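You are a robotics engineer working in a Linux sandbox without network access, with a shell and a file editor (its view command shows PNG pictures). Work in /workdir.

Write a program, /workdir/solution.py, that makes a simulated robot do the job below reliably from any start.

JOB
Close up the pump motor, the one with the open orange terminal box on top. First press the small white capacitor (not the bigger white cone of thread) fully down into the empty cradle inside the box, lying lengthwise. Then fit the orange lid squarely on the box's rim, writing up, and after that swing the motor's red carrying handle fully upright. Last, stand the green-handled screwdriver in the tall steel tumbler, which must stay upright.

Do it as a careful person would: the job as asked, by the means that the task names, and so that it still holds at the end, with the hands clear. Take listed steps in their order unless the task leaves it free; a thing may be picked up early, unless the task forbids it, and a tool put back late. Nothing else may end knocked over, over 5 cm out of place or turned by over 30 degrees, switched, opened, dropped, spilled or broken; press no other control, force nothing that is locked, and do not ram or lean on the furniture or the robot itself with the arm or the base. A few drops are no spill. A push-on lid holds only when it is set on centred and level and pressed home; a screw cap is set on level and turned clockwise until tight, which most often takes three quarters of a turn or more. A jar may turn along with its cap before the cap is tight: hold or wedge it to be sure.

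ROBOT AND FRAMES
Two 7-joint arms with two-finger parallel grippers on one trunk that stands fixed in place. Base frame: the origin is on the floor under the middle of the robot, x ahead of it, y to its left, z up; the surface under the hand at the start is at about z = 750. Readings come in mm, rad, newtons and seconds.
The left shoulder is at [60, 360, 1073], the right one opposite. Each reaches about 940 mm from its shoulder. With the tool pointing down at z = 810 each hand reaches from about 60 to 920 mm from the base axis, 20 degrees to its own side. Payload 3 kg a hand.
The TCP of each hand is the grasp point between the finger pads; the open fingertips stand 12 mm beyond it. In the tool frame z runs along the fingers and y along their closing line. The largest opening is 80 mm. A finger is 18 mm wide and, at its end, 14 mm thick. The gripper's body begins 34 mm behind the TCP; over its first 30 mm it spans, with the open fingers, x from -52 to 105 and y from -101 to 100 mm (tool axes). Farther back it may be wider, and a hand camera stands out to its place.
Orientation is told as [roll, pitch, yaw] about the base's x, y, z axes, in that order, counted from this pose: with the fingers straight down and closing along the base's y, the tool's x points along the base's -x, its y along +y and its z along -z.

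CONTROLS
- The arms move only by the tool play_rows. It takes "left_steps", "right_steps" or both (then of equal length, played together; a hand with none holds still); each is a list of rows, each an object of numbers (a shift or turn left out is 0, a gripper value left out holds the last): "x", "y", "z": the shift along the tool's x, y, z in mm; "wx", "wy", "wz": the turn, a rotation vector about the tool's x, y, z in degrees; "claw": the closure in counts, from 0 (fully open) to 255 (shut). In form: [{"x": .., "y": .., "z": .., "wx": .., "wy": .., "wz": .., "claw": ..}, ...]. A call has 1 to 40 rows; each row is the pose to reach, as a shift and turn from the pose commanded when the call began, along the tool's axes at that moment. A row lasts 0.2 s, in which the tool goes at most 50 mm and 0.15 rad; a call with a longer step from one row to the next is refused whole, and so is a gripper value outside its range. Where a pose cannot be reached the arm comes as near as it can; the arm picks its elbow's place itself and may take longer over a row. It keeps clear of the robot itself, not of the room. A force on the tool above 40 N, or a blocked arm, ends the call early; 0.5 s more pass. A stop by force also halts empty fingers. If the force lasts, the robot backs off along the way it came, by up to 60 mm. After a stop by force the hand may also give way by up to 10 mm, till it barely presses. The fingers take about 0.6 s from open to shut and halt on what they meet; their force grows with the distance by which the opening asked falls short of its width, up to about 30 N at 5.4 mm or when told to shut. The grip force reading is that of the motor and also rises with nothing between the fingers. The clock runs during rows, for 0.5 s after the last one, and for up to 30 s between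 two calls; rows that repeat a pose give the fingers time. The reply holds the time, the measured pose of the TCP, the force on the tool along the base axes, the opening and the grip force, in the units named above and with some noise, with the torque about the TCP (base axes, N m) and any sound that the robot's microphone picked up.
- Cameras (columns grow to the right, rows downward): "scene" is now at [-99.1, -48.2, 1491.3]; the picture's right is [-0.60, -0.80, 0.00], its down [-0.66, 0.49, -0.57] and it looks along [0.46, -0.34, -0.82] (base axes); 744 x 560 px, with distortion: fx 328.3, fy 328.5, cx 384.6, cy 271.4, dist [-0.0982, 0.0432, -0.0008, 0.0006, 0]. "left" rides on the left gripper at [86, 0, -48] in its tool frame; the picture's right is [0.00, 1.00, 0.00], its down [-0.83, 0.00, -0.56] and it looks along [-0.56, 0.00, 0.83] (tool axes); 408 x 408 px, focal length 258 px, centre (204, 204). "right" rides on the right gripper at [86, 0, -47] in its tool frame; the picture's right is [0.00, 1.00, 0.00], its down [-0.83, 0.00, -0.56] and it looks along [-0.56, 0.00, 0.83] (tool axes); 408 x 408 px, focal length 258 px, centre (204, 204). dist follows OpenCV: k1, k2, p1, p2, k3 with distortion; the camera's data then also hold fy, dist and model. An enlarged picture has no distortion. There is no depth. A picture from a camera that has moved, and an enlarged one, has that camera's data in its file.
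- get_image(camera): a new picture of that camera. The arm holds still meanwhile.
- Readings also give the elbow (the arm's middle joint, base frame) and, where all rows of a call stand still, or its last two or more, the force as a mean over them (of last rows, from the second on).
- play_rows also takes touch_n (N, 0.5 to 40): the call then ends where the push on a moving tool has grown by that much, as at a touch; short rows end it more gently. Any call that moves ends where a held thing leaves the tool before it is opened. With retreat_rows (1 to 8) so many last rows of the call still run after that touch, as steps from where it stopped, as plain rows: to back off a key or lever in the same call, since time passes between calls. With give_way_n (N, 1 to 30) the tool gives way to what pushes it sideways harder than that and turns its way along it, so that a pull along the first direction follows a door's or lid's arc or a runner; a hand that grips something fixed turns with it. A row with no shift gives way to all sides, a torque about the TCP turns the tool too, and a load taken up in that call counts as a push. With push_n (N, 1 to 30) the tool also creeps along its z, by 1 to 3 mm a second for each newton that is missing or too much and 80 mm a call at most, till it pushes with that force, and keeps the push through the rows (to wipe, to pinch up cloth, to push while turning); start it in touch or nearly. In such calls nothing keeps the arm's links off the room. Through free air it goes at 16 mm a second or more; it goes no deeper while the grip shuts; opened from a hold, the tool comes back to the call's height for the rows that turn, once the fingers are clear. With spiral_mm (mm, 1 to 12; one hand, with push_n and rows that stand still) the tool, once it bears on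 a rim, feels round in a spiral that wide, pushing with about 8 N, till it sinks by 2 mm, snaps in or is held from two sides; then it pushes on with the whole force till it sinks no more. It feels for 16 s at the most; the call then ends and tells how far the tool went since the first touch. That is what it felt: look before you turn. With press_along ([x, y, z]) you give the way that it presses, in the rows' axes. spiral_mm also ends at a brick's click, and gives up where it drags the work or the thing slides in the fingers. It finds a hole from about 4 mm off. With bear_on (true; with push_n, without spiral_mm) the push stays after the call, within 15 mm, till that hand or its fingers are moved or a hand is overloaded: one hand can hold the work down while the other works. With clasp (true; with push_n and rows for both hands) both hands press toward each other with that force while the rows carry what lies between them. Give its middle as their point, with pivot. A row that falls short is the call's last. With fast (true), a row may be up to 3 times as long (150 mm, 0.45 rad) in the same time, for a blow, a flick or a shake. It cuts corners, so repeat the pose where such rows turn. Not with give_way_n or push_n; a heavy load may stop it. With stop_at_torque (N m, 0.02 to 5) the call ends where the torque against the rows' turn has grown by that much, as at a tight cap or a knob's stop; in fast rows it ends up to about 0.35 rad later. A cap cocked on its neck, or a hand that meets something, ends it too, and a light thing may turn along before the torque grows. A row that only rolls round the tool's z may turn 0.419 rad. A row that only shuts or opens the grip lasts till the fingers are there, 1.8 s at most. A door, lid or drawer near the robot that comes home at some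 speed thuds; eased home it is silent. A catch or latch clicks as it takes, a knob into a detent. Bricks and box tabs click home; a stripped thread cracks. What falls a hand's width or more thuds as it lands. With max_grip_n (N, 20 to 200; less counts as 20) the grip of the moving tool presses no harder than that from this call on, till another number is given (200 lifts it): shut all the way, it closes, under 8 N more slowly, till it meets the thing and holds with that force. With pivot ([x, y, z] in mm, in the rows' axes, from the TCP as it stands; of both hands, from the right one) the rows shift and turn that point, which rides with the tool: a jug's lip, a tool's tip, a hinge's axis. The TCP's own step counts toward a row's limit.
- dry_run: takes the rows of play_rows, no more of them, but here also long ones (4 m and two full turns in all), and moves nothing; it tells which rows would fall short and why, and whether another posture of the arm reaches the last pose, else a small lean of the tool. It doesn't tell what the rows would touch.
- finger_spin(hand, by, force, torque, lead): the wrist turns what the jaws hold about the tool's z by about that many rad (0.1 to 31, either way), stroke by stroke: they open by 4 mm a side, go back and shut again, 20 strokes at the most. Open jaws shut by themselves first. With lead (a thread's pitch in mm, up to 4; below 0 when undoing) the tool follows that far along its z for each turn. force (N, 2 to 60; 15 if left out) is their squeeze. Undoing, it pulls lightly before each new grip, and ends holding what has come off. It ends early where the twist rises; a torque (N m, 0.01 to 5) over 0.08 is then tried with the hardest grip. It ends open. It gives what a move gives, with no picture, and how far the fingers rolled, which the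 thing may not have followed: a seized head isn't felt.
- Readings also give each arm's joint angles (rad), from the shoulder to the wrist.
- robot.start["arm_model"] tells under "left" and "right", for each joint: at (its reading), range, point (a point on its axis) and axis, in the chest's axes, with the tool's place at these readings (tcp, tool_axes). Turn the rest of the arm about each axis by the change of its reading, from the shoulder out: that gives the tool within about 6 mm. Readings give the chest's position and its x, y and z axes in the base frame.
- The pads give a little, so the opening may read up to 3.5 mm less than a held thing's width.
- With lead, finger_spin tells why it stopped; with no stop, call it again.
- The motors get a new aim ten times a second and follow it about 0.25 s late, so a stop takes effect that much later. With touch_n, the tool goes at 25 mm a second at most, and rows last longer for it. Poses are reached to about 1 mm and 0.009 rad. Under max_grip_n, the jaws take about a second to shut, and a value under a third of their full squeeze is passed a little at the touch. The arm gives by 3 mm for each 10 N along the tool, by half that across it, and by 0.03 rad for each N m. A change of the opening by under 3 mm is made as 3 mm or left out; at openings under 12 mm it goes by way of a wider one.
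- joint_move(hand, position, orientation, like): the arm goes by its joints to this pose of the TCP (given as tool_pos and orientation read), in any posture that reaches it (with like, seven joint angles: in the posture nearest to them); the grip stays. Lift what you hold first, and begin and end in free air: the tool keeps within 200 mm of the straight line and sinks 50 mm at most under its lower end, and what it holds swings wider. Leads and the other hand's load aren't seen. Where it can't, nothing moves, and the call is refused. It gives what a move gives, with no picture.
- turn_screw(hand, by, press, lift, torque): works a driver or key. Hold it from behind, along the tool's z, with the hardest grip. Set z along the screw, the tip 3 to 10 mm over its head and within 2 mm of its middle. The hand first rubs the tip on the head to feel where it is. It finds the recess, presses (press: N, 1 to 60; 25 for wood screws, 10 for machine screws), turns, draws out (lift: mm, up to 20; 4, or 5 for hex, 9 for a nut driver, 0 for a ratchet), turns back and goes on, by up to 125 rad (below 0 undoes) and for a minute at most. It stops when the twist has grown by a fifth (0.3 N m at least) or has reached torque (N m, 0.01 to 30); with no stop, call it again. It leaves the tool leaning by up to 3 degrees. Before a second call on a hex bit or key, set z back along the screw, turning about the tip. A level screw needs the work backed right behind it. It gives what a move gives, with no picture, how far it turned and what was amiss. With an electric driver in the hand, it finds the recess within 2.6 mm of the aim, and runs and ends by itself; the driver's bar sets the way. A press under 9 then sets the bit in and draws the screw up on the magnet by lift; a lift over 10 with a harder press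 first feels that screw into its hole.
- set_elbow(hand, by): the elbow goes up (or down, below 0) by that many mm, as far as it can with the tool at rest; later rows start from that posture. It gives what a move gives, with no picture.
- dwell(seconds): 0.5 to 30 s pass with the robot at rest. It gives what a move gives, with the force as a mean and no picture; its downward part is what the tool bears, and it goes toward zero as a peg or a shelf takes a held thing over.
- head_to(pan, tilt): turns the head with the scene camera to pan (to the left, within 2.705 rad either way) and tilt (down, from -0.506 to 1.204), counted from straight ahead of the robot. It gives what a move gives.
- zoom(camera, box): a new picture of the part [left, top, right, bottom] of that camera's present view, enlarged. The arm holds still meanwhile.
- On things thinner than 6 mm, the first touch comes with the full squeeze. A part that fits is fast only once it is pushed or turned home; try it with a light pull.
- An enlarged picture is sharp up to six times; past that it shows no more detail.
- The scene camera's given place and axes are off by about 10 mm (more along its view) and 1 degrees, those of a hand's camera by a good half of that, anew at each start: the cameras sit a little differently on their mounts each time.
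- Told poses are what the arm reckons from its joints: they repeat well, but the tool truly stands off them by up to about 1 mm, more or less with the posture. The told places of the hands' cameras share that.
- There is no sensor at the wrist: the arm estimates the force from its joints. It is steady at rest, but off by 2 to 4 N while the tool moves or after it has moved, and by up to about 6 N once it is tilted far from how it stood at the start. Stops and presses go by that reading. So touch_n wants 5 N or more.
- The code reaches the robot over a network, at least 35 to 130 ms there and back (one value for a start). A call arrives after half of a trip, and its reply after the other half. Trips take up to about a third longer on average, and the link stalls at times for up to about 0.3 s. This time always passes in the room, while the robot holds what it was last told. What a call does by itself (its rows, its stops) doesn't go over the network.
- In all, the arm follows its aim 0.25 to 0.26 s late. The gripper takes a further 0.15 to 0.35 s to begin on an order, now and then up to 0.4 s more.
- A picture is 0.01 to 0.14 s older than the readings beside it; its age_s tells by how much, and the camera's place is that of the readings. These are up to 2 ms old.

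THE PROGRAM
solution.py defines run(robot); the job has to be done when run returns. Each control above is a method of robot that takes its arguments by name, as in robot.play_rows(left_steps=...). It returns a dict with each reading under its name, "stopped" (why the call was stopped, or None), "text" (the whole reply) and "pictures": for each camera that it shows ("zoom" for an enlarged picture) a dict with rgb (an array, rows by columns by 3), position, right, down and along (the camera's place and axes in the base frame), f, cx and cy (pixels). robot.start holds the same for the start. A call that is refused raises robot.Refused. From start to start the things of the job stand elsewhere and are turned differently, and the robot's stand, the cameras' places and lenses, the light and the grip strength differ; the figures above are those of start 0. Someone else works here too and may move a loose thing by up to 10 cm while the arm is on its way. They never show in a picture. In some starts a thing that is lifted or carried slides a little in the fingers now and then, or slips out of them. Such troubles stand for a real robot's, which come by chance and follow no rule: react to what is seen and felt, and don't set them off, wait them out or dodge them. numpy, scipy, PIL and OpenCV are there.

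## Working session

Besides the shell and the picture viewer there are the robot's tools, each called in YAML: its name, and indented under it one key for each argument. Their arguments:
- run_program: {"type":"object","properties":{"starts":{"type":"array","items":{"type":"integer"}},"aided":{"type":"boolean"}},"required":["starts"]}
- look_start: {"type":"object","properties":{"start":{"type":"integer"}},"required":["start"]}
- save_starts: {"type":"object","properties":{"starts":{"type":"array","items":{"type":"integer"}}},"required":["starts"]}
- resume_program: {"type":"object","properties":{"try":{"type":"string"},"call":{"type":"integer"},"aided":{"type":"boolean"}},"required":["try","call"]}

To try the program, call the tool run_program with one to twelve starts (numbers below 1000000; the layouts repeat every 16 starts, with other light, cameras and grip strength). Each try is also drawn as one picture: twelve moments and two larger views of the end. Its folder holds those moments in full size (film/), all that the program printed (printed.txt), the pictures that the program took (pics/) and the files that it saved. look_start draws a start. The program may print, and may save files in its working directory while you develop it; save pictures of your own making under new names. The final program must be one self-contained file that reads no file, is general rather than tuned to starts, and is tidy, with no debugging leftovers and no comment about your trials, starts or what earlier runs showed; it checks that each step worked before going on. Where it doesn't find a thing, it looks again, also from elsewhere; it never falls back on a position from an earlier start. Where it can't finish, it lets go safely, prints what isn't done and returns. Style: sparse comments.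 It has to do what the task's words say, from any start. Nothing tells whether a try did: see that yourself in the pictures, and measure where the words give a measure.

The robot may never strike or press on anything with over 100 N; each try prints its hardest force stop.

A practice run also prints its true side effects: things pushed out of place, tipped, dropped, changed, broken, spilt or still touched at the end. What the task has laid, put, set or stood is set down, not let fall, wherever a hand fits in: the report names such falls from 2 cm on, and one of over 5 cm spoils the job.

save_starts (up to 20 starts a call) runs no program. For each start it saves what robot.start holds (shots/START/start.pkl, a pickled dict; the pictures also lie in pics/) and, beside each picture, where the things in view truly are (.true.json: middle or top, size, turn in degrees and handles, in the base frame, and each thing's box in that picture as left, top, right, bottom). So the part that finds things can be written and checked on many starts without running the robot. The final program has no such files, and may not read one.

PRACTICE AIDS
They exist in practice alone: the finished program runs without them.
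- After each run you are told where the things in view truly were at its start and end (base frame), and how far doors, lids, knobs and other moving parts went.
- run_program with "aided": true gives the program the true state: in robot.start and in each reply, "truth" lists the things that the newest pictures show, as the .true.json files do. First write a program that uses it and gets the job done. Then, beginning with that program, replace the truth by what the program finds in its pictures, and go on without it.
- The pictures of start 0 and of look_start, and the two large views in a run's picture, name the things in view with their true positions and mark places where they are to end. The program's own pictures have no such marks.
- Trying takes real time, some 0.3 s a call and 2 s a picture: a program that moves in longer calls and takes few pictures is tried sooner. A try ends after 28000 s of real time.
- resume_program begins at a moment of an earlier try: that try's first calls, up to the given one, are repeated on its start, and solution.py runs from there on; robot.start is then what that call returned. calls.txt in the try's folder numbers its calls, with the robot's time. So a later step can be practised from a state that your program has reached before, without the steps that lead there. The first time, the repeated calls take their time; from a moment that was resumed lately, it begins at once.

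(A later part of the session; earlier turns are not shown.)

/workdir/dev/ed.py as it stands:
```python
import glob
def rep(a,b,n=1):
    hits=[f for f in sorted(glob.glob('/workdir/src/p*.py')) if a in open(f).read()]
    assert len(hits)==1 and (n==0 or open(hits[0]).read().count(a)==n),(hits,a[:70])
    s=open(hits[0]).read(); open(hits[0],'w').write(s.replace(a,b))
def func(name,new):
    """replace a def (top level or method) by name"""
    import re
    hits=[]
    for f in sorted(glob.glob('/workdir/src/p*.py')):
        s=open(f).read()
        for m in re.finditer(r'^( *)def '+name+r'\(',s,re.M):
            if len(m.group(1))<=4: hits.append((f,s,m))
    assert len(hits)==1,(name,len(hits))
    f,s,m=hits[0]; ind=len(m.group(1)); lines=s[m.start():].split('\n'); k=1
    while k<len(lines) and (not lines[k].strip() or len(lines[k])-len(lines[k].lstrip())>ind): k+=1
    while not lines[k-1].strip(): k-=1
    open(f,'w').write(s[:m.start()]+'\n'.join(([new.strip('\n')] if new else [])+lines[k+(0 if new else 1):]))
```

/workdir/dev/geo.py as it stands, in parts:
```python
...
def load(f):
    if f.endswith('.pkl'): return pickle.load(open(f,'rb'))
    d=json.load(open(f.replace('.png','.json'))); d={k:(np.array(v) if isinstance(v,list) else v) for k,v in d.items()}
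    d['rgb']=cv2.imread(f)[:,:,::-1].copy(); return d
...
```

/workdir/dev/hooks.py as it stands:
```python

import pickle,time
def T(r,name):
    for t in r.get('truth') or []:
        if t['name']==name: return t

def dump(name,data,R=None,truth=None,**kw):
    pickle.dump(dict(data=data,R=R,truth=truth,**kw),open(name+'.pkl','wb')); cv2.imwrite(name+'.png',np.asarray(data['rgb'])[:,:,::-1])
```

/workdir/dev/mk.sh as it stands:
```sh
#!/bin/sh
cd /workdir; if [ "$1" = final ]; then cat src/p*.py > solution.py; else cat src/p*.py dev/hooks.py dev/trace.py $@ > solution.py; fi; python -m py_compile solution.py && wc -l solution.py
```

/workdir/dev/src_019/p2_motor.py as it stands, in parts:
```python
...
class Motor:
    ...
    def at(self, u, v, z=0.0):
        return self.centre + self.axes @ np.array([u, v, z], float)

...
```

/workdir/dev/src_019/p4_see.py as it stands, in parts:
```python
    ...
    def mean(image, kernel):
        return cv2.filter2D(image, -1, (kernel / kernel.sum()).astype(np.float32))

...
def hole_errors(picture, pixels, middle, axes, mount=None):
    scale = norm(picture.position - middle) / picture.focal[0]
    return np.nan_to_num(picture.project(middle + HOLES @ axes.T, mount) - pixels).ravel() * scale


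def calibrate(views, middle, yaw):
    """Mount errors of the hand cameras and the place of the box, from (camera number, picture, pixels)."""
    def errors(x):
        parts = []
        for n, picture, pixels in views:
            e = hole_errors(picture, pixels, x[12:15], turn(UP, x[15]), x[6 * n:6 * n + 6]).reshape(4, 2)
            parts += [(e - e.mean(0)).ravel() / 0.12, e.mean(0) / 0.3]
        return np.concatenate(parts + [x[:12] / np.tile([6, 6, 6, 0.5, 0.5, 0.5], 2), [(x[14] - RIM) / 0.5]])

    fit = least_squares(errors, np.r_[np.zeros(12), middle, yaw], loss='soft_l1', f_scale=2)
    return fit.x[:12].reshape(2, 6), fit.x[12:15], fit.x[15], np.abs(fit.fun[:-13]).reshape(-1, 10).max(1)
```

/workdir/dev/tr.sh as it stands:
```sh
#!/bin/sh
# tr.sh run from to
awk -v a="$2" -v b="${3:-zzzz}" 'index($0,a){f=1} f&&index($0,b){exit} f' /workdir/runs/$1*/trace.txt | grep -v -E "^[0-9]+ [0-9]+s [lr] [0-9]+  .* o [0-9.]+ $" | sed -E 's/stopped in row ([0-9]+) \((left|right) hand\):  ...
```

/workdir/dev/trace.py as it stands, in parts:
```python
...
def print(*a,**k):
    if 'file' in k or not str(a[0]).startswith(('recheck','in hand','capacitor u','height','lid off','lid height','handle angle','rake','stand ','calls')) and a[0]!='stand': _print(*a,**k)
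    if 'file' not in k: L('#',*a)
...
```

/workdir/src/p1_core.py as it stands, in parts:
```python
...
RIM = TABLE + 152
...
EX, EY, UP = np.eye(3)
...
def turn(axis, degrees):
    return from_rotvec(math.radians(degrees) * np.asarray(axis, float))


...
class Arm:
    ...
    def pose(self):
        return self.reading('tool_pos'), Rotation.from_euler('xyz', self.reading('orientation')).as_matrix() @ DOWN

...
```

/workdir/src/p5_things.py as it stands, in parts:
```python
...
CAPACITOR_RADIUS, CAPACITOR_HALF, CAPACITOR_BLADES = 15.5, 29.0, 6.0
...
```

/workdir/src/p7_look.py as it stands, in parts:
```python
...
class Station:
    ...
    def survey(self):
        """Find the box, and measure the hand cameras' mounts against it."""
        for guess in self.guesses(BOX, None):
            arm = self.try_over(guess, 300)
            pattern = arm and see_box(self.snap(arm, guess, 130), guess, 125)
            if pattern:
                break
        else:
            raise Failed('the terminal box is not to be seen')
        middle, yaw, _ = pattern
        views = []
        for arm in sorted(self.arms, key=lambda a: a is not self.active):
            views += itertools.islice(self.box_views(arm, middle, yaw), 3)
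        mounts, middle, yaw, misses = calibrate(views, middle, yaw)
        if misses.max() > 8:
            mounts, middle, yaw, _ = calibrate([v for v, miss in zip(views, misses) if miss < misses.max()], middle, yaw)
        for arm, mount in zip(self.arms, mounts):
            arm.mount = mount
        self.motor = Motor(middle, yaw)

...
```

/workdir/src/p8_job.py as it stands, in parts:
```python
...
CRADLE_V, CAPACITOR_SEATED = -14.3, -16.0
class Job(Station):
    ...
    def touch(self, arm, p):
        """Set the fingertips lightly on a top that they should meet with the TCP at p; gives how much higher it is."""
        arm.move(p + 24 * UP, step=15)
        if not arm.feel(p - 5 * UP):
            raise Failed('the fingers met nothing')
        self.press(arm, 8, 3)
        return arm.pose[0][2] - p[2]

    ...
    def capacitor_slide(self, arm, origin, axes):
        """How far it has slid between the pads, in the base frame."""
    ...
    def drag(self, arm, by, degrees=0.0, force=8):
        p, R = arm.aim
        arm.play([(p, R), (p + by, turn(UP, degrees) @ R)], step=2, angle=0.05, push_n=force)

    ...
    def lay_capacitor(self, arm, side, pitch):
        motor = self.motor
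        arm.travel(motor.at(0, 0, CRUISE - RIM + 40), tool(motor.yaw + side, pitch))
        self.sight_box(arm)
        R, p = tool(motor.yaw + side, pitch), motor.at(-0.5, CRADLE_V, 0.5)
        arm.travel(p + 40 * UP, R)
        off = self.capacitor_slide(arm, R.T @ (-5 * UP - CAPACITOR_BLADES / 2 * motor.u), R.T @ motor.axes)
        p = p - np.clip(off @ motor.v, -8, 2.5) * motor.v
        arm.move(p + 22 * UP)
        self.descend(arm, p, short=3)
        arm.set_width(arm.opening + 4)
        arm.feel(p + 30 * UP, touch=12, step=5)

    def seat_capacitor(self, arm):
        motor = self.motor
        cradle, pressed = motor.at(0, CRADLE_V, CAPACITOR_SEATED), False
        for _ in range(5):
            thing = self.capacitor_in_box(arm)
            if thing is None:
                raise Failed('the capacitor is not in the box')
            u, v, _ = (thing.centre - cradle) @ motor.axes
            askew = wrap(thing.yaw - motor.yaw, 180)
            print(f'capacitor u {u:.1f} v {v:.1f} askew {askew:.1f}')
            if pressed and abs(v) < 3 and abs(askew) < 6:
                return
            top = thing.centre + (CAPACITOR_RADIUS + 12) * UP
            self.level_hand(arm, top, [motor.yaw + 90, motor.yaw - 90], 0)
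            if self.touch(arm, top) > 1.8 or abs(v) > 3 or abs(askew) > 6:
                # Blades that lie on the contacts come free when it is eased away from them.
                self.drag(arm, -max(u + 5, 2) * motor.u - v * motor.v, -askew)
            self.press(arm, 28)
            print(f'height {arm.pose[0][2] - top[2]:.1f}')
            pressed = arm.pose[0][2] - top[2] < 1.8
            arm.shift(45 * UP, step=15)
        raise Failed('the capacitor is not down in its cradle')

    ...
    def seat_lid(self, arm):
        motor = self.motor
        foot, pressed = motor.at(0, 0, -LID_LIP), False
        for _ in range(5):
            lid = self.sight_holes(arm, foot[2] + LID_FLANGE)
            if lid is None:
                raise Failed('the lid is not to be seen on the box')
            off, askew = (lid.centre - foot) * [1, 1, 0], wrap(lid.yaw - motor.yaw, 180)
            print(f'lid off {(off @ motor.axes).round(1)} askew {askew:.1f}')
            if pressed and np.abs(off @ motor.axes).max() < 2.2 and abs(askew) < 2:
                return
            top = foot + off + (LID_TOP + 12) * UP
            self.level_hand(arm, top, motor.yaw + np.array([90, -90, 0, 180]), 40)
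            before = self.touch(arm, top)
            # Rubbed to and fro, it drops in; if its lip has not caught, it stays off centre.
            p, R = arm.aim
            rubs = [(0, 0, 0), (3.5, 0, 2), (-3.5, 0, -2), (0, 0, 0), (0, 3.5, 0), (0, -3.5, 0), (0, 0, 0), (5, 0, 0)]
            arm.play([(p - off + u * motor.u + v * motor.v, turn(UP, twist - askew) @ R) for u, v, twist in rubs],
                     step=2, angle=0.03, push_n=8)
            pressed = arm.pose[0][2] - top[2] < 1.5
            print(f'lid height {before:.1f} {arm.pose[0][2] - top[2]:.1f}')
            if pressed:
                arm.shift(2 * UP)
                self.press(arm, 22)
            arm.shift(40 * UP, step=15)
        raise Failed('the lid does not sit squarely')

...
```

```bash
cd /workdir && ls runs | tr '\n' ' '; echo; grep -h "^< survey" runs/*/trace.txt | cut -c1-150 | tail -40; for s in 0 1 2 5 7 8 11; do python - <<E
import json,glob
for f in glob.glob('/workdir/shots/$s/pics/*scene*.true.json')[:1]:
    d=json.load(open(f))
    L=d if isinstance(d,list) else d.get('things',d)
    print($s,[(t['name'],t.get('centre') or t.get('top')) for t in L if 'rim' in t['name']])
E
done
```

```text
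002_start0 003_start2 004_start0 005_start0 006_start10 007_start10 008_start10 009_start12 010_start12 011_start7 012_start10 012_start7 013_start1 013_start11 014_start0 015_start1 015_start11 015_start2 015_start8 016_start1 016_start11 016_start2 016_start3 016_start7 016_start8 017_start19 017_start20 017_start21 017_start22 017_start25 017_start26 017_start28 017_start29 017_start30 017_start31 018_start22 019_start32 019_start33 019_start34 019_start38 019_start39 019_start40 019_start43 019_start44 019_start45 019_start46 020_start40 021_start33 021_start34 021_start38 021_start40 021_start43 021_start44 022_start43 
< survey ([429.5, -179.1, 901.9], np.float64(-79.1), [[0.2, -2.1, 0.6, -0.2, 0.1, 0.2], [8.1, 0.7, -9.8, -0.0, 0.2, 0.2]]) cpu 1.7
< survey ([529.2, 120.6, 902.6], np.float64(-79.4), [[-7.2, -5.5, 7.6, -0.1, -0.1, 0.1], [-1.6, 0.9, -3.2, -0.4, 0.4, 0.1]]) cpu 1.6
< survey ([579.8, -129.2, 901.9], np.float64(-79.2), [[2.4, 1.5, -8.0, -0.3, -0.1, 0.2], [1.8, 5.9, -0.0, 0.1, 0.5, -0.2]]) cpu 1.7
< survey ([528.5, 20.4, 902.8], np.float64(-79.3), [[-1.9, -2.5, -5.9, 0.6, 0.1, 0.1], [11.0, 1.2, -12.8, 0.5, -0.8, -0.2]]) cpu 1.7
< survey ([529.2, -79.5, 902.2], np.float64(-79.2), [[-1.8, 2.9, -3.3, 0.1, -0.1, -0.1], [-0.6, -5.0, -0.2, -0.1, 0.1, -0.1]]) cpu 1.6
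< survey ([529.3, 120.6, 902.5], np.float64(-79.3), [[-7.2, -5.7, 7.7, -0.1, -0.1, -0.1], [-1.4, 0.2, -3.1, -0.5, 0.3, -0.0]]) cpu 1.7
< survey ([579.8, -129.3, 902.1], np.float64(-79.3), [[2.6, 1.5, -8.1, -0.3, -0.1, 0.2], [2.0, 5.9, -0.1, 0.1, 0.5, -0.2]]) cpu 1.8
< survey ([528.5, 20.3, 902.9], np.float64(-79.4), [[-2.1, -2.4, -6.3, 0.6, 0.2, 0.2], [11.3, 1.5, -12.6, 0.5, -0.9, -0.1]]) cpu 1.7
< survey ([478.4, -128.6, 901.4], np.float64(-78.9), [[-0.1, -0.9, -6.0, 0.3, 0.0, 0.3], [0.3, -5.2, -0.9, -0.2, -0.2, 0.3]]) cpu 1.7
< survey ([478.5, -178.9, 901.6], np.float64(-79.0), [[-0.3, 0.3, 10.6, 0.4, 0.2, 0.2], [1.8, -0.7, 1.6, 0.3, -0.4, 0.2]]) cpu 1.7
< survey ([529.3, -79.4, 902.1], np.float64(-79.2), [[-1.8, 2.7, -3.3, 0.1, -0.1, -0.1], [-0.4, -4.6, 0.1, -0.1, 0.1, -0.1]]) cpu 1.8
< survey ([478.8, -129.7, 902.1], np.float64(-78.8), [[-2.3, -0.9, -3.2, -0.1, -0.2, -0.2], [-0.4, 1.0, -2.8, -0.4, 0.4, 0.4]]) cpu 1.7
< survey ([428.2, -178.8, 901.8], np.float64(-78.9), [[4.2, 0.7, -8.0, 0.0, 0.0, 0.5], [2.4, 0.0, -2.2, 0.3, -0.3, -0.2]]) cpu 1.7
< survey ([529.5, 121.1, 902.0], np.float64(-79.3), [[1.2, -1.8, 1.4, 0.1, -0.1, 0.0], [0.9, -7.0, -7.0, -0.1, 0.3, 0.4]]) cpu 1.7
< survey ([528.5, 121.1, 902.4], np.float64(-78.7), [[-3.3, 0.7, -4.1, 0.2, 0.1, -0.3], [5.2, -1.4, -8.1, -0.8, -0.7, 0.4]]) cpu 1.8
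< survey ([528.5, 120.7, 901.8], np.float64(-79.0), [[2.2, 0.2, -13.1, -0.0, 0.2, 0.0], [-4.3, 3.0, 3.7, 0.0, 0.4, -0.2]]) cpu 1.9
< survey ([479.8, -128.5, 901.6], np.float64(-79.0), [[-3.6, 1.4, -1.0, -0.2, -0.2, -0.0], [6.4, -1.9, -5.8, -0.3, 0.1, 0.3]]) cpu 1.7
< survey ([479.1, -129.8, 903.3], np.float64(-79.1), [[6.6, 5.3, 3.1, -0.1, 0.2, 0.4], [-0.7, -3.3, -7.1, -0.8, 0.2, -0.3]]) cpu 1.7
< survey ([429.9, -179.6, 902.0], np.float64(-79.1), [[-4.1, -4.9, 3.7, -0.6, -0.2, 0.1], [-7.0, -1.6, 9.7, 0.4, 0.2, 0.5]]) cpu 1.7
< survey ([529.0, 21.3, 901.9], np.float64(-79.4), [[-0.4, 2.1, -7.0, 0.4, 0.3, -0.0], [-8.5, -1.4, 1.3, -0.4, 0.0, -0.1]]) cpu 1.8
< survey ([479.2, -129.4, 901.0], np.float64(-79.2), [[-7.4, 0.3, 11.0, -0.1, 0.1, -0.4], [-6.4, -2.8, -0.5, -0.4, -0.1, 0.3]]) cpu 1.7
< survey ([428.9, -179.5, 902.6], np.float64(-79.4), [[-1.9, -1.0, -4.0, -0.6, 0.3, 0.1], [0.7, -5.9, 0.4, -0.4, -0.9, 0.1]]) cpu 1.6
< survey ([529.8, 121.4, 902.5], np.float64(-79.0), [[7.4, -0.3, -6.9, 0.4, 0.9, 0.9], [3.8, 2.3, -7.1, -0.2, 0.1, -0.3]]) cpu 1.8
< survey ([529.9, 21.1, 901.7], np.float64(-79.2), [[-4.0, -3.7, 7.3, -0.6, -0.2, 0.1], [7.2, 4.7, -10.3, -0.1, -0.2, 0.0]]) cpu 1.7
< survey ([528.6, 120.7, 902.3], np.float64(-79.2), [[-3.3, -4.1, 6.0, 0.3, 0.5, 0.2], [-1.3, 2.0, -5.0, -0.0, -0.7, 0.2]]) cpu 1.7
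< survey ([479.3, -178.7, 899.6], np.float64(-79.1), [[2.6, -5.6, -1.2, 0.1, 0.7, 0.3], [-1.5, -1.2, -4.8, 0.2, -0.6, 0.1]]) cpu 1.6
< survey ([528.5, -79.8, 901.9], np.float64(-79.3), [[3.7, 2.7, 1.5, 0.5, -0.1, 0.0], [6.2, -3.9, -8.4, -0.1, -0.3, -0.2]]) cpu 1.8
< survey ([578.5, -129.7, 902.5], np.float64(-79.0), [[3.3, 1.2, 3.6, 0.4, -0.2, 0.5], [4.3, -2.7, -7.7, -0.3, -0.2, -0.3]]) cpu 1.7
< survey ([478.2, -127.9, 902.0], np.float64(-79.1), [[-4.5, 4.2, 13.7, -0.2, 0.2, 0.1], [1.6, -0.1, 6.4, -0.2, -0.2, 0.2]]) cpu 1.7
< survey ([427.8, -178.7, 902.2], np.float64(-79.1), [[-4.8, 5.4, 5.5, 0.2, -0.0, 0.2], [-3.6, 0.4, -0.4, 0.1, 0.5, -0.4]]) cpu 1.6
< survey ([529.5, 20.6, 903.5], np.float64(-79.1), [[-2.3, -2.3, -4.9, 0.6, -0.5, 0.3], [-4.7, -0.7, 1.0, -0.5, 0.0, 0.1]]) cpu 1.7
< survey ([529.7, 121.4, 902.5], np.float64(-79.1), [[7.3, -0.4, -6.8, 0.4, 0.9, 0.9], [4.0, 2.4, -7.0, -0.2, 0.0, -0.3]]) cpu 1.7
< survey ([529.8, 21.0, 901.7], np.float64(-79.2), [[-4.2, -4.1, 7.3, -0.6, -0.2, 0.2], [7.4, 5.1, -10.1, 0.0, -0.2, 0.1]]) cpu 2.1
< survey ([528.4, 120.6, 902.2], np.float64(-79.0), [[-3.5, -4.4, 6.1, 0.3, 0.6, 0.0], [-1.6, 1.2, -5.2, -0.1, -0.7, -0.1]]) cpu 1.7
< survey ([528.5, -79.9, 902.0], np.float64(-79.3), [[3.5, 2.5, 1.4, 0.5, -0.0, 0.0], [6.0, -4.0, -8.5, -0.1, -0.3, -0.2]]) cpu 1.9
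< survey ([578.5, -129.7, 902.8], np.float64(-79.0), [[3.6, 1.0, 3.6, 0.4, -0.3, 0.4], [4.4, -2.7, -8.0, -0.3, -0.2, -0.3]]) cpu 1.8
< survey ([478.2, -128.0, 901.9], np.float64(-79.1), [[-4.5, 4.4, 13.9, -0.2, 0.1, 0.1], [1.7, -0.3, 6.3, -0.2, -0.2, 0.2]]) cpu 2.0
0 [('terminal box rim', [429.0, -179.0, 902.0])]
1 [('terminal box rim', [529.0, 121.0, 902.0])]
2 [('terminal box rim', [529.0, 21.0, 902.0])]
5 [('terminal box rim', [529.0, 121.0, 902.0])]
7 [('terminal box rim', [479.0, -179.0, 902.0])]
8 [('terminal box rim', [529.0, -79.0, 902.0])]
11 [('terminal box rim', [579.0, -129.0, 902.0])]
```

```bash
cd /workdir && grep -H -E "^# (height|lid height|capacitor u)" runs/01[6-9]*/trace.txt runs/02*/trace.txt | sed 's/runs\///; s/\/trace.txt:#//' | awk '{k=$1; $1=""; a[k]=a[k] " |" $0} END{for(k in a) print k, a[k]}' | sort | cut -c1-260
```

```text
016_start1  | capacitor u -1.8 v 1.8 askew -1.2 | height -0.1 | capacitor u -2.0 v 1.5 askew -1.0 | lid height 1.4 -0.2
016_start11  | capacitor u -3.3 v -1.0 askew -0.3 | height 3.7 | capacitor u -4.7 v -0.7 askew -0.3 | height 3.5 | capacitor u -6.3 v -0.6 askew -0.3 | height -0.6 | capacitor u -6.2 v -0.4 askew -0.2 | lid height -0.3 -0.3
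016_start2  | capacitor u -1.0 v 0.0 askew 1.6 | height -0.4 | capacitor u -0.7 v 0.2 askew 1.5 | lid height -1.3 -1.3
016_start7  | capacitor u -1.4 v 0.2 askew 0.0 | height 0.9 | capacitor u -1.1 v 0.5 askew 0.0 | lid height 0.7 0.6
016_start8  | capacitor u -2.6 v 0.0 askew 0.0 | height -0.0 | capacitor u -2.2 v -0.3 askew -0.2 | lid height 0.2 0.2
017_start19  | capacitor u -2.2 v -0.2 askew 0.1 | height 0.1 | capacitor u -1.8 v -0.5 askew 0.2 | lid height 2.4 0.0
017_start20  | capacitor u -1.3 v -0.7 askew 1.0 | height 0.4 | capacitor u -0.7 v -0.2 askew 1.0 | lid height 2.6 0.2
017_start21  | capacitor u -4.4 v -1.4 askew -0.3 | height 0.1 | capacitor u -2.7 v -0.1 askew 0.2 | lid height 2.4 0.4
017_start22  | capacitor u -4.1 v 0.4 askew -4.5 | height -0.3 | capacitor u -4.3 v 0.4 askew -5.0
017_start25  | capacitor u -2.1 v 0.9 askew -1.2 | height 0.1 | capacitor u -2.2 v 1.2 askew -1.3 | lid height 0.2 0.2
017_start26  | capacitor u -3.6 v 0.1 askew -0.2 | height 0.6 | capacitor u -2.9 v -0.2 askew -0.2 | lid height 0.5 0.4
017_start28  | capacitor u -1.5 v 1.0 askew -0.2 | height -0.7 | capacitor u -2.5 v 1.1 askew -0.2 | lid height -0.8 -0.6
017_start29  | capacitor u -3.0 v -1.0 askew 0.1 | height 4.3 | capacitor u -4.3 v -0.8 askew 0.1 | height 4.5 | capacitor u -3.8 v 1.0 askew 0.0 | height 0.7 | capacitor u -3.8 v 1.1 askew 0.2 | lid height 3.1 0.4
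017_start30  | capacitor u -4.4 v 0.4 askew -0.1 | height 0.5 | capacitor u -3.9 v 0.6 askew -0.4 | lid height 0.3 0.4
017_start31  | capacitor u -3.4 v 0.9 askew -0.3 | height 1.0 | capacitor u -3.1 v 1.0 askew -0.4 | lid height 1.5 1.4
019_start32  | capacitor u -2.0 v 0.6 askew -6.3 | height -0.6 | capacitor u -4.8 v 0.2 askew -5.8 | lid height -0.4 -0.4
019_start33  | capacitor u -2.7 v -0.7 askew 0.6 | height 0.2 | capacitor u -2.3 v -0.2 askew 0.4 | lid height 2.0 0.3
019_start34  | capacitor u -0.5 v 0.2 askew -0.2 | height 0.4 | capacitor u 0.2 v 0.1 askew -0.1 | lid height 2.2 0.6
019_start38  | capacitor u -2.8 v 2.0 askew -1.3 | height 0.3 | capacitor u -2.4 v 1.8 askew -1.5 | lid height 2.0 -0.0
019_start39  | capacitor u -4.2 v -0.5 askew -1.1 | height 2.4 | capacitor u -5.7 v -1.0 askew 0.3 | height 2.4 | capacitor u -6.8 v -0.3 askew -0.2 | height 2.2 | capacitor u -8.7 v 0.3 askew 0.1 | height 2.2 | capacitor u -10.5 v 0.4 askew 0.2 | height 2.2 |
019_start40  | capacitor u -0.6 v 0.8 askew -1.1 | height 0.4 | capacitor u -0.7 v 0.5 askew -1.0 | lid height 2.1 0.3
019_start43  | capacitor u -1.4 v 0.3 askew -5.7 | height 0.1 | capacitor u -1.6 v 0.2 askew -5.7 | lid height -0.1 -0.2
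019_start44  | capacitor u -5.2 v -0.6 askew -1.0 | height 0.2 | capacitor u -4.1 v -0.3 askew -0.5 | lid height 2.1 0.4
019_start45  | capacitor u -3.8 v 1.1 askew -0.4 | height -0.4 | capacitor u -4.0 v 1.2 askew -0.3 | lid height -0.5 -0.4
019_start46  | capacitor u -2.1 v -0.5 askew -0.7 | height -1.3 | capacitor u -0.9 v 0.3 askew -0.4 | lid height -1.1 -0.9
021_start33  | capacitor u -4.1 v -1.0 askew 0.2 | height 0.1 | capacitor u -2.5 v 0.9 askew 0.1 | lid height 2.0 0.2
021_start34  | capacitor u -3.2 v -1.3 askew -1.0 | height 0.4 | capacitor u -2.6 v 0.2 askew -0.2 | lid height 2.1 0.3
021_start38  | capacitor u -2.4 v 0.8 askew -0.3 | height -0.2 | capacitor u -2.4 v 1.4 askew -0.4 | lid height 1.7 -0.2
021_start40  | capacitor u -3.3 v -0.1 askew -0.3 | height 4.1 | capacitor u -1.9 v -0.1 askew -0.4 | height 0.5 | capacitor u -1.9 v 0.4 askew -0.3 | lid height -0.0 0.1
021_start43  | capacitor u -2.4 v 0.2 askew -4.2 | height -0.7 | capacitor u -2.3 v 0.1 askew -4.2
021_start44  | capacitor u -3.6 v 0.8 askew -1.1 | height 0.2 | capacitor u -3.2 v 0.4 askew -1.3 | lid height 1.9 0.3
```

```bash
cd /workdir && dev/tr.sh 021_start43 "> take_capacitor" "> take_lid"; dev/tr.sh 019_start32 "> take_capacitor" "> take_lid"; dev/tr.sh 017_start22 "> take_capacitor" "> take_lid"
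```

```text
> take_capacitor
> find capacitor
< find ([749.2,19.4,765.5],269.9,326) cpu 2.9
choose left cost 4.1 gap 30 links 77 slack 27 yaw -0 [ 0.  0. -1.] [749.2,16.4,770.5] cpu 0.1
# recheck 0.93 [ 1.5 -0.   0. ] -0.2
38 74s l 8 {'touch_n': 6} [751,16.6,770.4] F [0.4,0.5,2.2] o 79.9 
40 78s l 5  [750.6,16.9,810.8] F [0,0.2,0] o 63.8  cap [750,17,806,-90,0] inhand [0.6,0.1,4.8]
> lay_capacitor
41 81s l 15  [578.5,-129.4,1047.8] F [-1.6,0,0.5] o 63.8  cap [578,-129,1043,-79,0] inhand [0.4,0.5,4.8]
> sight_box
42 83s l 8  [634.1,-96.7,1029.4] F [-0.6,-0.9,-0.9] o 63.8  cap [632,-98,1025,-59,19] inhand [0.9,-0.1,5]
< sight_box ([578.3,-130.1,902.8],-79.0) cpu 0.2
44 86s l 9  [564.3,-132.2,943.1] F [0.1,0.4,0.9] o 63.8  cap [564,-133,938,-79,0] inhand [0.4,-0.7,5.1]
# in hand [-2.8  0.   8.3] share 0.68
46 87s l 1  [562.4,-133.1,925.2] F [-0.9,0.9,0.3] o 63.8  cap [562,-133,920,-79,0] inhand [0.4,0.2,5.2]
47 88s l 5 {'touch_n': 6} [562.3,-132.8,903.1] F [0.5,-0.1,0.7] o 63.6  cap [562,-133,898,-79,0] inhand [0.3,-0.1,5.1]
48 90s l 1  [562.3,-132.8,903.2] F [0.5,-0.2,1.2] o 67.7  cap [565,-133,886,-83,0]
49 92s l 7 {'touch_n': 12} [562.7,-132.5,933.7] F [-0.1,0.2,-0.1] o 67.7 
> seat_capacitor
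# capacitor u -2.4 v 0.2 askew -4.2
54 101s l 10 {'touch_n': 6} [563.9,-130.4,913.6] F [0.4,1.2,1.9] o 0.0 STOP10 
55 102s l 3 {'push_n': 8} [563.9,-130.5,913.6] F [-0.9,2.7,7.4] o 0.0 
56 104s l 7 {'push_n': 28} [563.9,-130.6,913.6] F [-6.3,9.5,27.9] o 0.0 
# height -0.7
# capacitor u -2.3 v 0.1 askew -4.2
> take_capacitor
> find capacitor
< find ([588.3,-50.9,765.5],254.6,231) cpu 2.7
choose left cost 3.7 gap 30 links 81 slack 126 yaw -15 [ 0.  0. -1.] [587.5,-53.8,770.5] cpu 0.1
# recheck 0.96 [-1.8 -0.9  0. ] -0.3
50 91s l 7 {'touch_n': 6} [585.6,-54.5,770.8] F [0.7,-1.4,-1.9] o 80.0 
52 94s l 5  [586.1,-55,810.7] F [-0.1,0,-0.3] o 63.7  cap [586,-55,806,-105,0] inhand [0.1,-0,4.7]
> lay_capacitor
53 97s l 14  [428.8,-179.1,1047.3] F [1.2,-1.4,-0.7] o 63.7  cap [429,-179,1042,-79,0] inhand [-0.2,0,5.3]
> sight_box
54 99s l 6  [493.1,-167.8,1029.1] F [0.7,0,-0.2] o 63.7  cap [491,-168,1024,-79,19] inhand [0.3,0.2,5.5]
< sight_box ([428.5,-179.7,902.6],-79.4) cpu 0.2
56 101s l 7  [414.7,-182.3,943.6] F [0.4,0.5,-0.8] o 63.7  cap [415,-182,939,-79,0] inhand [-0.4,0.2,4.6]
# in hand [-1.  -0.  -2.8] share 0.76
58 102s l 1  [412.5,-182,924.4] F [-0.7,-0.1,-0.6] o 63.4  cap [412,-182,919,-80,2] inhand [0.5,0.1,5.4]
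59 104s l 5 {'touch_n': 6} [413.1,-182.6,903.6] F [0,-1.4,-1.7] o 63.4  cap [413,-182,898,-80,2] inhand [-0,0.6,5.6]
60 105s l 1  [413.2,-182.5,903.5] F [0,-1.4,-1.2] o 67.3  cap [415,-183,886,-85,23]
61 107s l 6 {'touch_n': 12} [413.7,-182,933.3] F [-0.6,-0.5,0.1] o 67.3 
> seat_capacitor
# capacitor u -2.0 v 0.6 askew -6.3
66 115s l 10 {'touch_n': 6} [414.1,-180.8,913.7] F [-0.6,-0.7,-1.1] o 0.0 STOP10 
67 116s l 3 {'push_n': 8} [414.4,-181,913.7] F [-1.9,0,8.3] o 0.0 
68 118s l 4 {'push_n': 8} [414.7,-178.8,913.5] F [-1.3,-2.2,8.1] o 0.0  cap [415,-181,886,-85,22]
69 120s l 7 {'push_n': 28} [414.8,-178.8,913.5] F [-4.5,2.8,27.5] o 0.0 
# height -0.6
# capacitor u -4.8 v 0.2 askew -5.8
> take_capacitor
> find capacitor
< find ([698.5,271.2,765.5],270.3,340) cpu 2.7
choose left cost 3.6 gap 30 slack 151 yaw 0 [ 0.  0. -1.] [698.5,268.2,770.5] cpu 0.0
# recheck 0.95 [ 1.4 -0.1  0. ] -0.4
49 86s l 7 {'touch_n': 6} [699.9,268.2,770.2] F [0.4,-0.2,0.7] o 80.0 
51 89s l 5  [699.8,268,810.4] F [-2.2,-0.4,0.9] o 63.8  cap [700,268,806,-90,0] inhand [-0.2,-0,4.4]
> lay_capacitor
52 92s l 15  [528.4,121.6,1047.5] F [-1.1,-2.2,-0.2] o 63.8  cap [528,121,1043,-79,0] inhand [0.5,-0.5,4.5]
> sight_box
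53 94s l 6  [592.8,133.9,1028.6] F [-2.1,-2.2,-0.3] o 63.8  cap [591,133,1024,-79,19] inhand [0.3,-0.5,5]
< sight_box ([528.3,121,902.4],-78.7) cpu 0.2
55 96s l 8  [514.2,118.1,943] F [-1.1,-1.2,1.6] o 63.8  cap [514,118,939,-79,0] inhand [0.2,-0.1,4]
# in hand [-1.5 -0.  -2.1] share 0.75
57 97s l 1  [512,118,924.8] F [-0.6,0,0.5] o 63.8  cap [512,118,921,-79,0] inhand [0,0,3.8]
58 99s l 5 {'touch_n': 6} [512.6,118.8,903] F [-1.2,-1,-0.9] o 63.8  cap [513,118,899,-79,0] inhand [-0.2,-0.9,4]
59 100s l 1  [512.3,118.7,902.9] F [-0.4,-1.2,1.3] o 67.8  cap [515,119,886,-84,0]
60 102s l 6 {'touch_n': 12} [512.3,118.8,932.7] F [-0.6,0.8,0.7] o 67.8 
> seat_capacitor
# capacitor u -4.1 v 0.4 askew -4.5
65 110s l 10 {'touch_n': 6} [514,122.5,913.8] F [-1.6,-0.5,0.1] o 0.0 STOP10 
66 112s l 3 {'push_n': 8} [514,122.5,913.7] F [-2,0.2,7.2] o 0.0 
67 114s l 7 {'push_n': 28} [514.9,122.6,913.6] F [-7.7,2.7,28] o 0.0 
# height -0.3
# capacitor u -4.3 v 0.4 askew -5.0
```

```bash
cd /workdir && for d in runs/01[5-9]* runs/02*; do echo -n "$(basename $d): "; awk '/> lay_capacitor/{f=1} /> seat_capacitor/{f=0} f' $d/trace.txt | grep -B1 "^# in hand" | grep -o -E "inhand.*|# in hand.*" | tr '\n' ' '; grep -m1 "^# capacitor u" $d/trace.txt; done
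```

```text
015_start1: inhand [2.7, 0.3, 5.0] # in hand [-2.5  2.3 -3.1] share 0.00 # capacitor u -2.6 v -0.0 askew 0.3
015_start11: inhand [1.1, -0.2, 4.3] # in hand [-7.2  5.  -0.9] share 0.00 # capacitor u -0.6 v 0.6 askew -0.2
015_start2: inhand [-0.6, 0.4, 5.4] # in hand [-4.3  3.2 -0.8] share 0.00 # capacitor u -2.9 v 0.3 askew -0.2
015_start8: inhand [1.3, 0.0, 4.6] # in hand [-7.   4.7 -0.7] share 0.00 # capacitor u -3.6 v -1.1 askew 0.2
016_start1: inhand [2.6, -0.3, 5.3] # in hand [-0.6 -0.   1.6] share 0.70 # capacitor u -1.8 v 1.8 askew -1.2
016_start11: inhand [0.8, 0.2, 5.0] # in hand [-0.5  0.   2.1] share 0.76 # capacitor u -3.3 v -1.0 askew -0.3
016_start2: inhand [-0.3, 0.2, 4.2] # in hand [-2.2 -0.  -2.3] share 0.87 # capacitor u -1.0 v 0.0 askew 1.6
016_start3: 016_start7: inhand [0.8, 0.0, 4.4] # in hand [-0.8 -0.   0.7] share 0.76 # capacitor u -1.4 v 0.2 askew 0.0
016_start8: inhand [1.0, -0.4, 5.7] # in hand [ 0.5 -0.   6.5] share 0.74 # capacitor u -2.6 v 0.0 askew 0.0
017_start19: inhand [0.3, 0.3, 4.9] # in hand [-0.6  0.   4.2] share 0.58 # capacitor u -2.2 v -0.2 askew 0.1
017_start20: inhand [-0.8, -0.8, 4.9] # in hand [-0.1  0.  -3.2] share 0.76 # capacitor u -1.3 v -0.7 askew 1.0
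017_start21: inhand [1.6, -0.5, 4.6] # in hand [-0.9  0.   3.9] share 0.72 # capacitor u -4.4 v -1.4 askew -0.3
017_start22: inhand [0.2, -0.1, 4.0] # in hand [-1.5 -0.  -2.1] share 0.75 # capacitor u -4.1 v 0.4 askew -4.5
017_start25: inhand [-0.8, 0.2, 5.4] # in hand [-0.4  0.   0.4] share 0.76 # capacitor u -2.1 v 0.9 askew -1.2
017_start26: inhand [1.7, -0.5, 4.4] # in hand [-0.   0.   6.1] share 0.58 # capacitor u -3.6 v 0.1 askew -0.2
017_start28: inhand [1.4, 0.2, 4.9] # in hand [-1.6 -0.  -5.7] share 0.65 # capacitor u -1.5 v 1.0 askew -0.2
017_start29: inhand [-0.3, 0.4, 4.7] # in hand [-1.5  0.  -2.4] share 0.74 # capacitor u -3.0 v -1.0 askew 0.1
017_start30: inhand [0.0, -0.1, 5.6] # in hand [-0.6  0.   7. ] share 0.69 # capacitor u -4.4 v 0.4 askew -0.1
017_start31: inhand [1.0, 0.4, 5.7] # in hand [ 1.6  0.  -2.2] share 0.58 # capacitor u -3.4 v 0.9 askew -0.3
018_start22: 019_start32: inhand [-0.4, 0.2, 4.6] # in hand [-1.  -0.  -2.8] share 0.76 # capacitor u -2.0 v 0.6 askew -6.3
019_start33: inhand [2.0, 0.1, 4.6] # in hand [-1.2 -0.  -1.3] share 0.76 # capacitor u -2.7 v -0.7 askew 0.6
019_start34: inhand [0.9, -0.1, 5.2] # in hand [-0.5  0.  -1.7] share 0.78 # capacitor u -0.5 v 0.2 askew -0.2
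019_start38: inhand [0.2, 1.0, 4.7] # in hand [-1.4 -0.   6.6] share 0.73 # capacitor u -2.8 v 2.0 askew -1.3
019_start39: inhand [-0.7, -0.3, 4.5] # in hand [-0.9  0.  -4. ] share 0.68 # capacitor u -4.2 v -0.5 askew -1.1
019_start40: inhand [0.6, 0.2, 4.1] # in hand [-2.2  0.   4. ] share 0.63 # capacitor u -0.6 v 0.8 askew -1.1
019_start43: inhand [-0.1, 0.3, 5.7] # in hand [-0.8  0.  -0.8] share 0.79 # capacitor u -1.4 v 0.3 askew -5.7
019_start44: inhand [0.4, 0.1, 5.5] # in hand [ 0.  -0.   1.8] share 0.23 # capacitor u -5.2 v -0.6 askew -1.0
019_start45: inhand [0.6, -0.3, 6.0] # in hand [-1.5  0.  -2.9] share 0.79 # capacitor u -3.8 v 1.1 askew -0.4
019_start46: inhand [1.3, -0.2, 3.6] # in hand [-1.6  0.  -2.6] share 0.00 # capacitor u -2.1 v -0.5 askew -0.7
020_start40: 021_start33: inhand [1.1, 0.3, 5.3] # in hand [-0.8 -0.  -2.5] share 0.77 # capacitor u -4.1 v -1.0 askew 0.2
021_start34: inhand [1.0, -0.3, 4.7] # in hand [-0.8  0.  -2.1] share 0.79 # capacitor u -3.2 v -1.3 askew -1.0
021_start38: inhand [1.5, -0.4, 3.6] # in hand [-1.7  0.  -1. ] share 0.96 # capacitor u -2.4 v 0.8 askew -0.3
021_start40: inhand [0.8, -0.4, 5.3] # in hand [ 0.7 -0.  -1. ] share 0.56 # capacitor u -3.3 v -0.1 askew -0.3
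021_start43: inhand [0.4, -0.7, 5.1] # in hand [-2.8  0.   8.3] share 0.68 # capacitor u -2.4 v 0.2 askew -4.2
021_start44: inhand [0.2, -0.1, 5.1] # in hand [-0.3  0.   1.2] share 0.27 # capacitor u -3.6 v 0.8 askew -1.1
022_start43: awk: fatal: cannot open file `runs/018_start22/trace.txt' for reading: No such file or directory
grep: runs/018_start22/trace.txt: No such file or directory
awk: fatal: cannot open file `runs/020_start40/trace.txt' for reading: No such file or directory
grep: runs/020_start40/trace.txt: No such file or directory
awk: fatal: cannot open file `runs/022_start43/trace.txt' for reading: No such file or directory
grep: runs/022_start43/trace.txt: No such file or directory
```

```bash
cd /workdir/dev && cat > e.py <<'E'
from ed import *
func('calibrate','''
def calibrate(views, middle, yaw):
    """Mount errors of the hand cameras and the place of the box, from (camera number, picture, pixels)."""
    def errors(x):
        parts = []
        for n, picture, pixels in views:
            e = hole_errors(picture, pixels, [x[12], x[13], RIM], turn(UP, x[14]), x[6 * n:6 * n + 6]).reshape(4, 2)
            parts += [(e - e.mean(0)).ravel() / 0.12, e.mean(0) / 0.3]
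        return np.concatenate(parts + [x[:12] / np.tile([6, 6, 6, 0.5, 0.5, 0.5], 2)])

    fit = least_squares(errors, np.r_[np.zeros(12), middle[:2], yaw], loss='soft_l1', f_scale=2)
    misses = np.abs(fit.fun[:-12]).reshape(-1, 10).max(1)
    return fit.x[:12].reshape(2, 6), np.r_[fit.x[12:14], RIM], fit.x[14], misses
''')
rep('''        off = self.capacitor_slide(arm, R.T @ (-5 * UP - CAPACITOR_BLADES / 2 * motor.u), R.T @ motor.axes)
        p = p - np.clip(off @ motor.v, -8, 2.5) * motor.v
''','''        off = self.capacitor_slide(arm, R.T @ (-5 * UP - CAPACITOR_BLADES / 2 * motor.u), R.T @ motor.axes) @ motor.v
        if abs(off) > 4:
            p = p - np.clip(off, -8, 2.5) * motor.v
''')
rep('''[motor.yaw + 90, motor.yaw - 90], 0)
            if self.touch(arm, top) > 1.8 or abs(v) > 3 or abs(askew) > 6:
                # Blades that lie on the contacts come free when it is eased away from them.
                self.drag(arm, -max(u + 5, 2) * motor.u - v * motor.v, -askew)
''','''[motor.yaw + 90, motor.yaw - 90], 22)
            if self.touch(arm, top) > 1.5 or abs(v) > 3 or abs(askew) > 3:
                # Blades that lie on the contacts come free when it is eased away from them.
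                self.drag(arm, -(u + 4.5 + n) * motor.u - v * motor.v, -askew)
''')
rep('''        cradle, pressed = motor.at(0, CRADLE_V, CAPACITOR_SEATED), False
        for _ in range(5):''','''        cradle, pressed = motor.at(0, CRADLE_V, CAPACITOR_SEATED), False
        for n in range(5):''')
rep("pressed = arm.pose[0][2] - top[2] < 1.8","pressed = arm.pose[0][2] - top[2] < 1.5")
E
python e.py && ./mk.sh
```

```text
1791 solution.py
```

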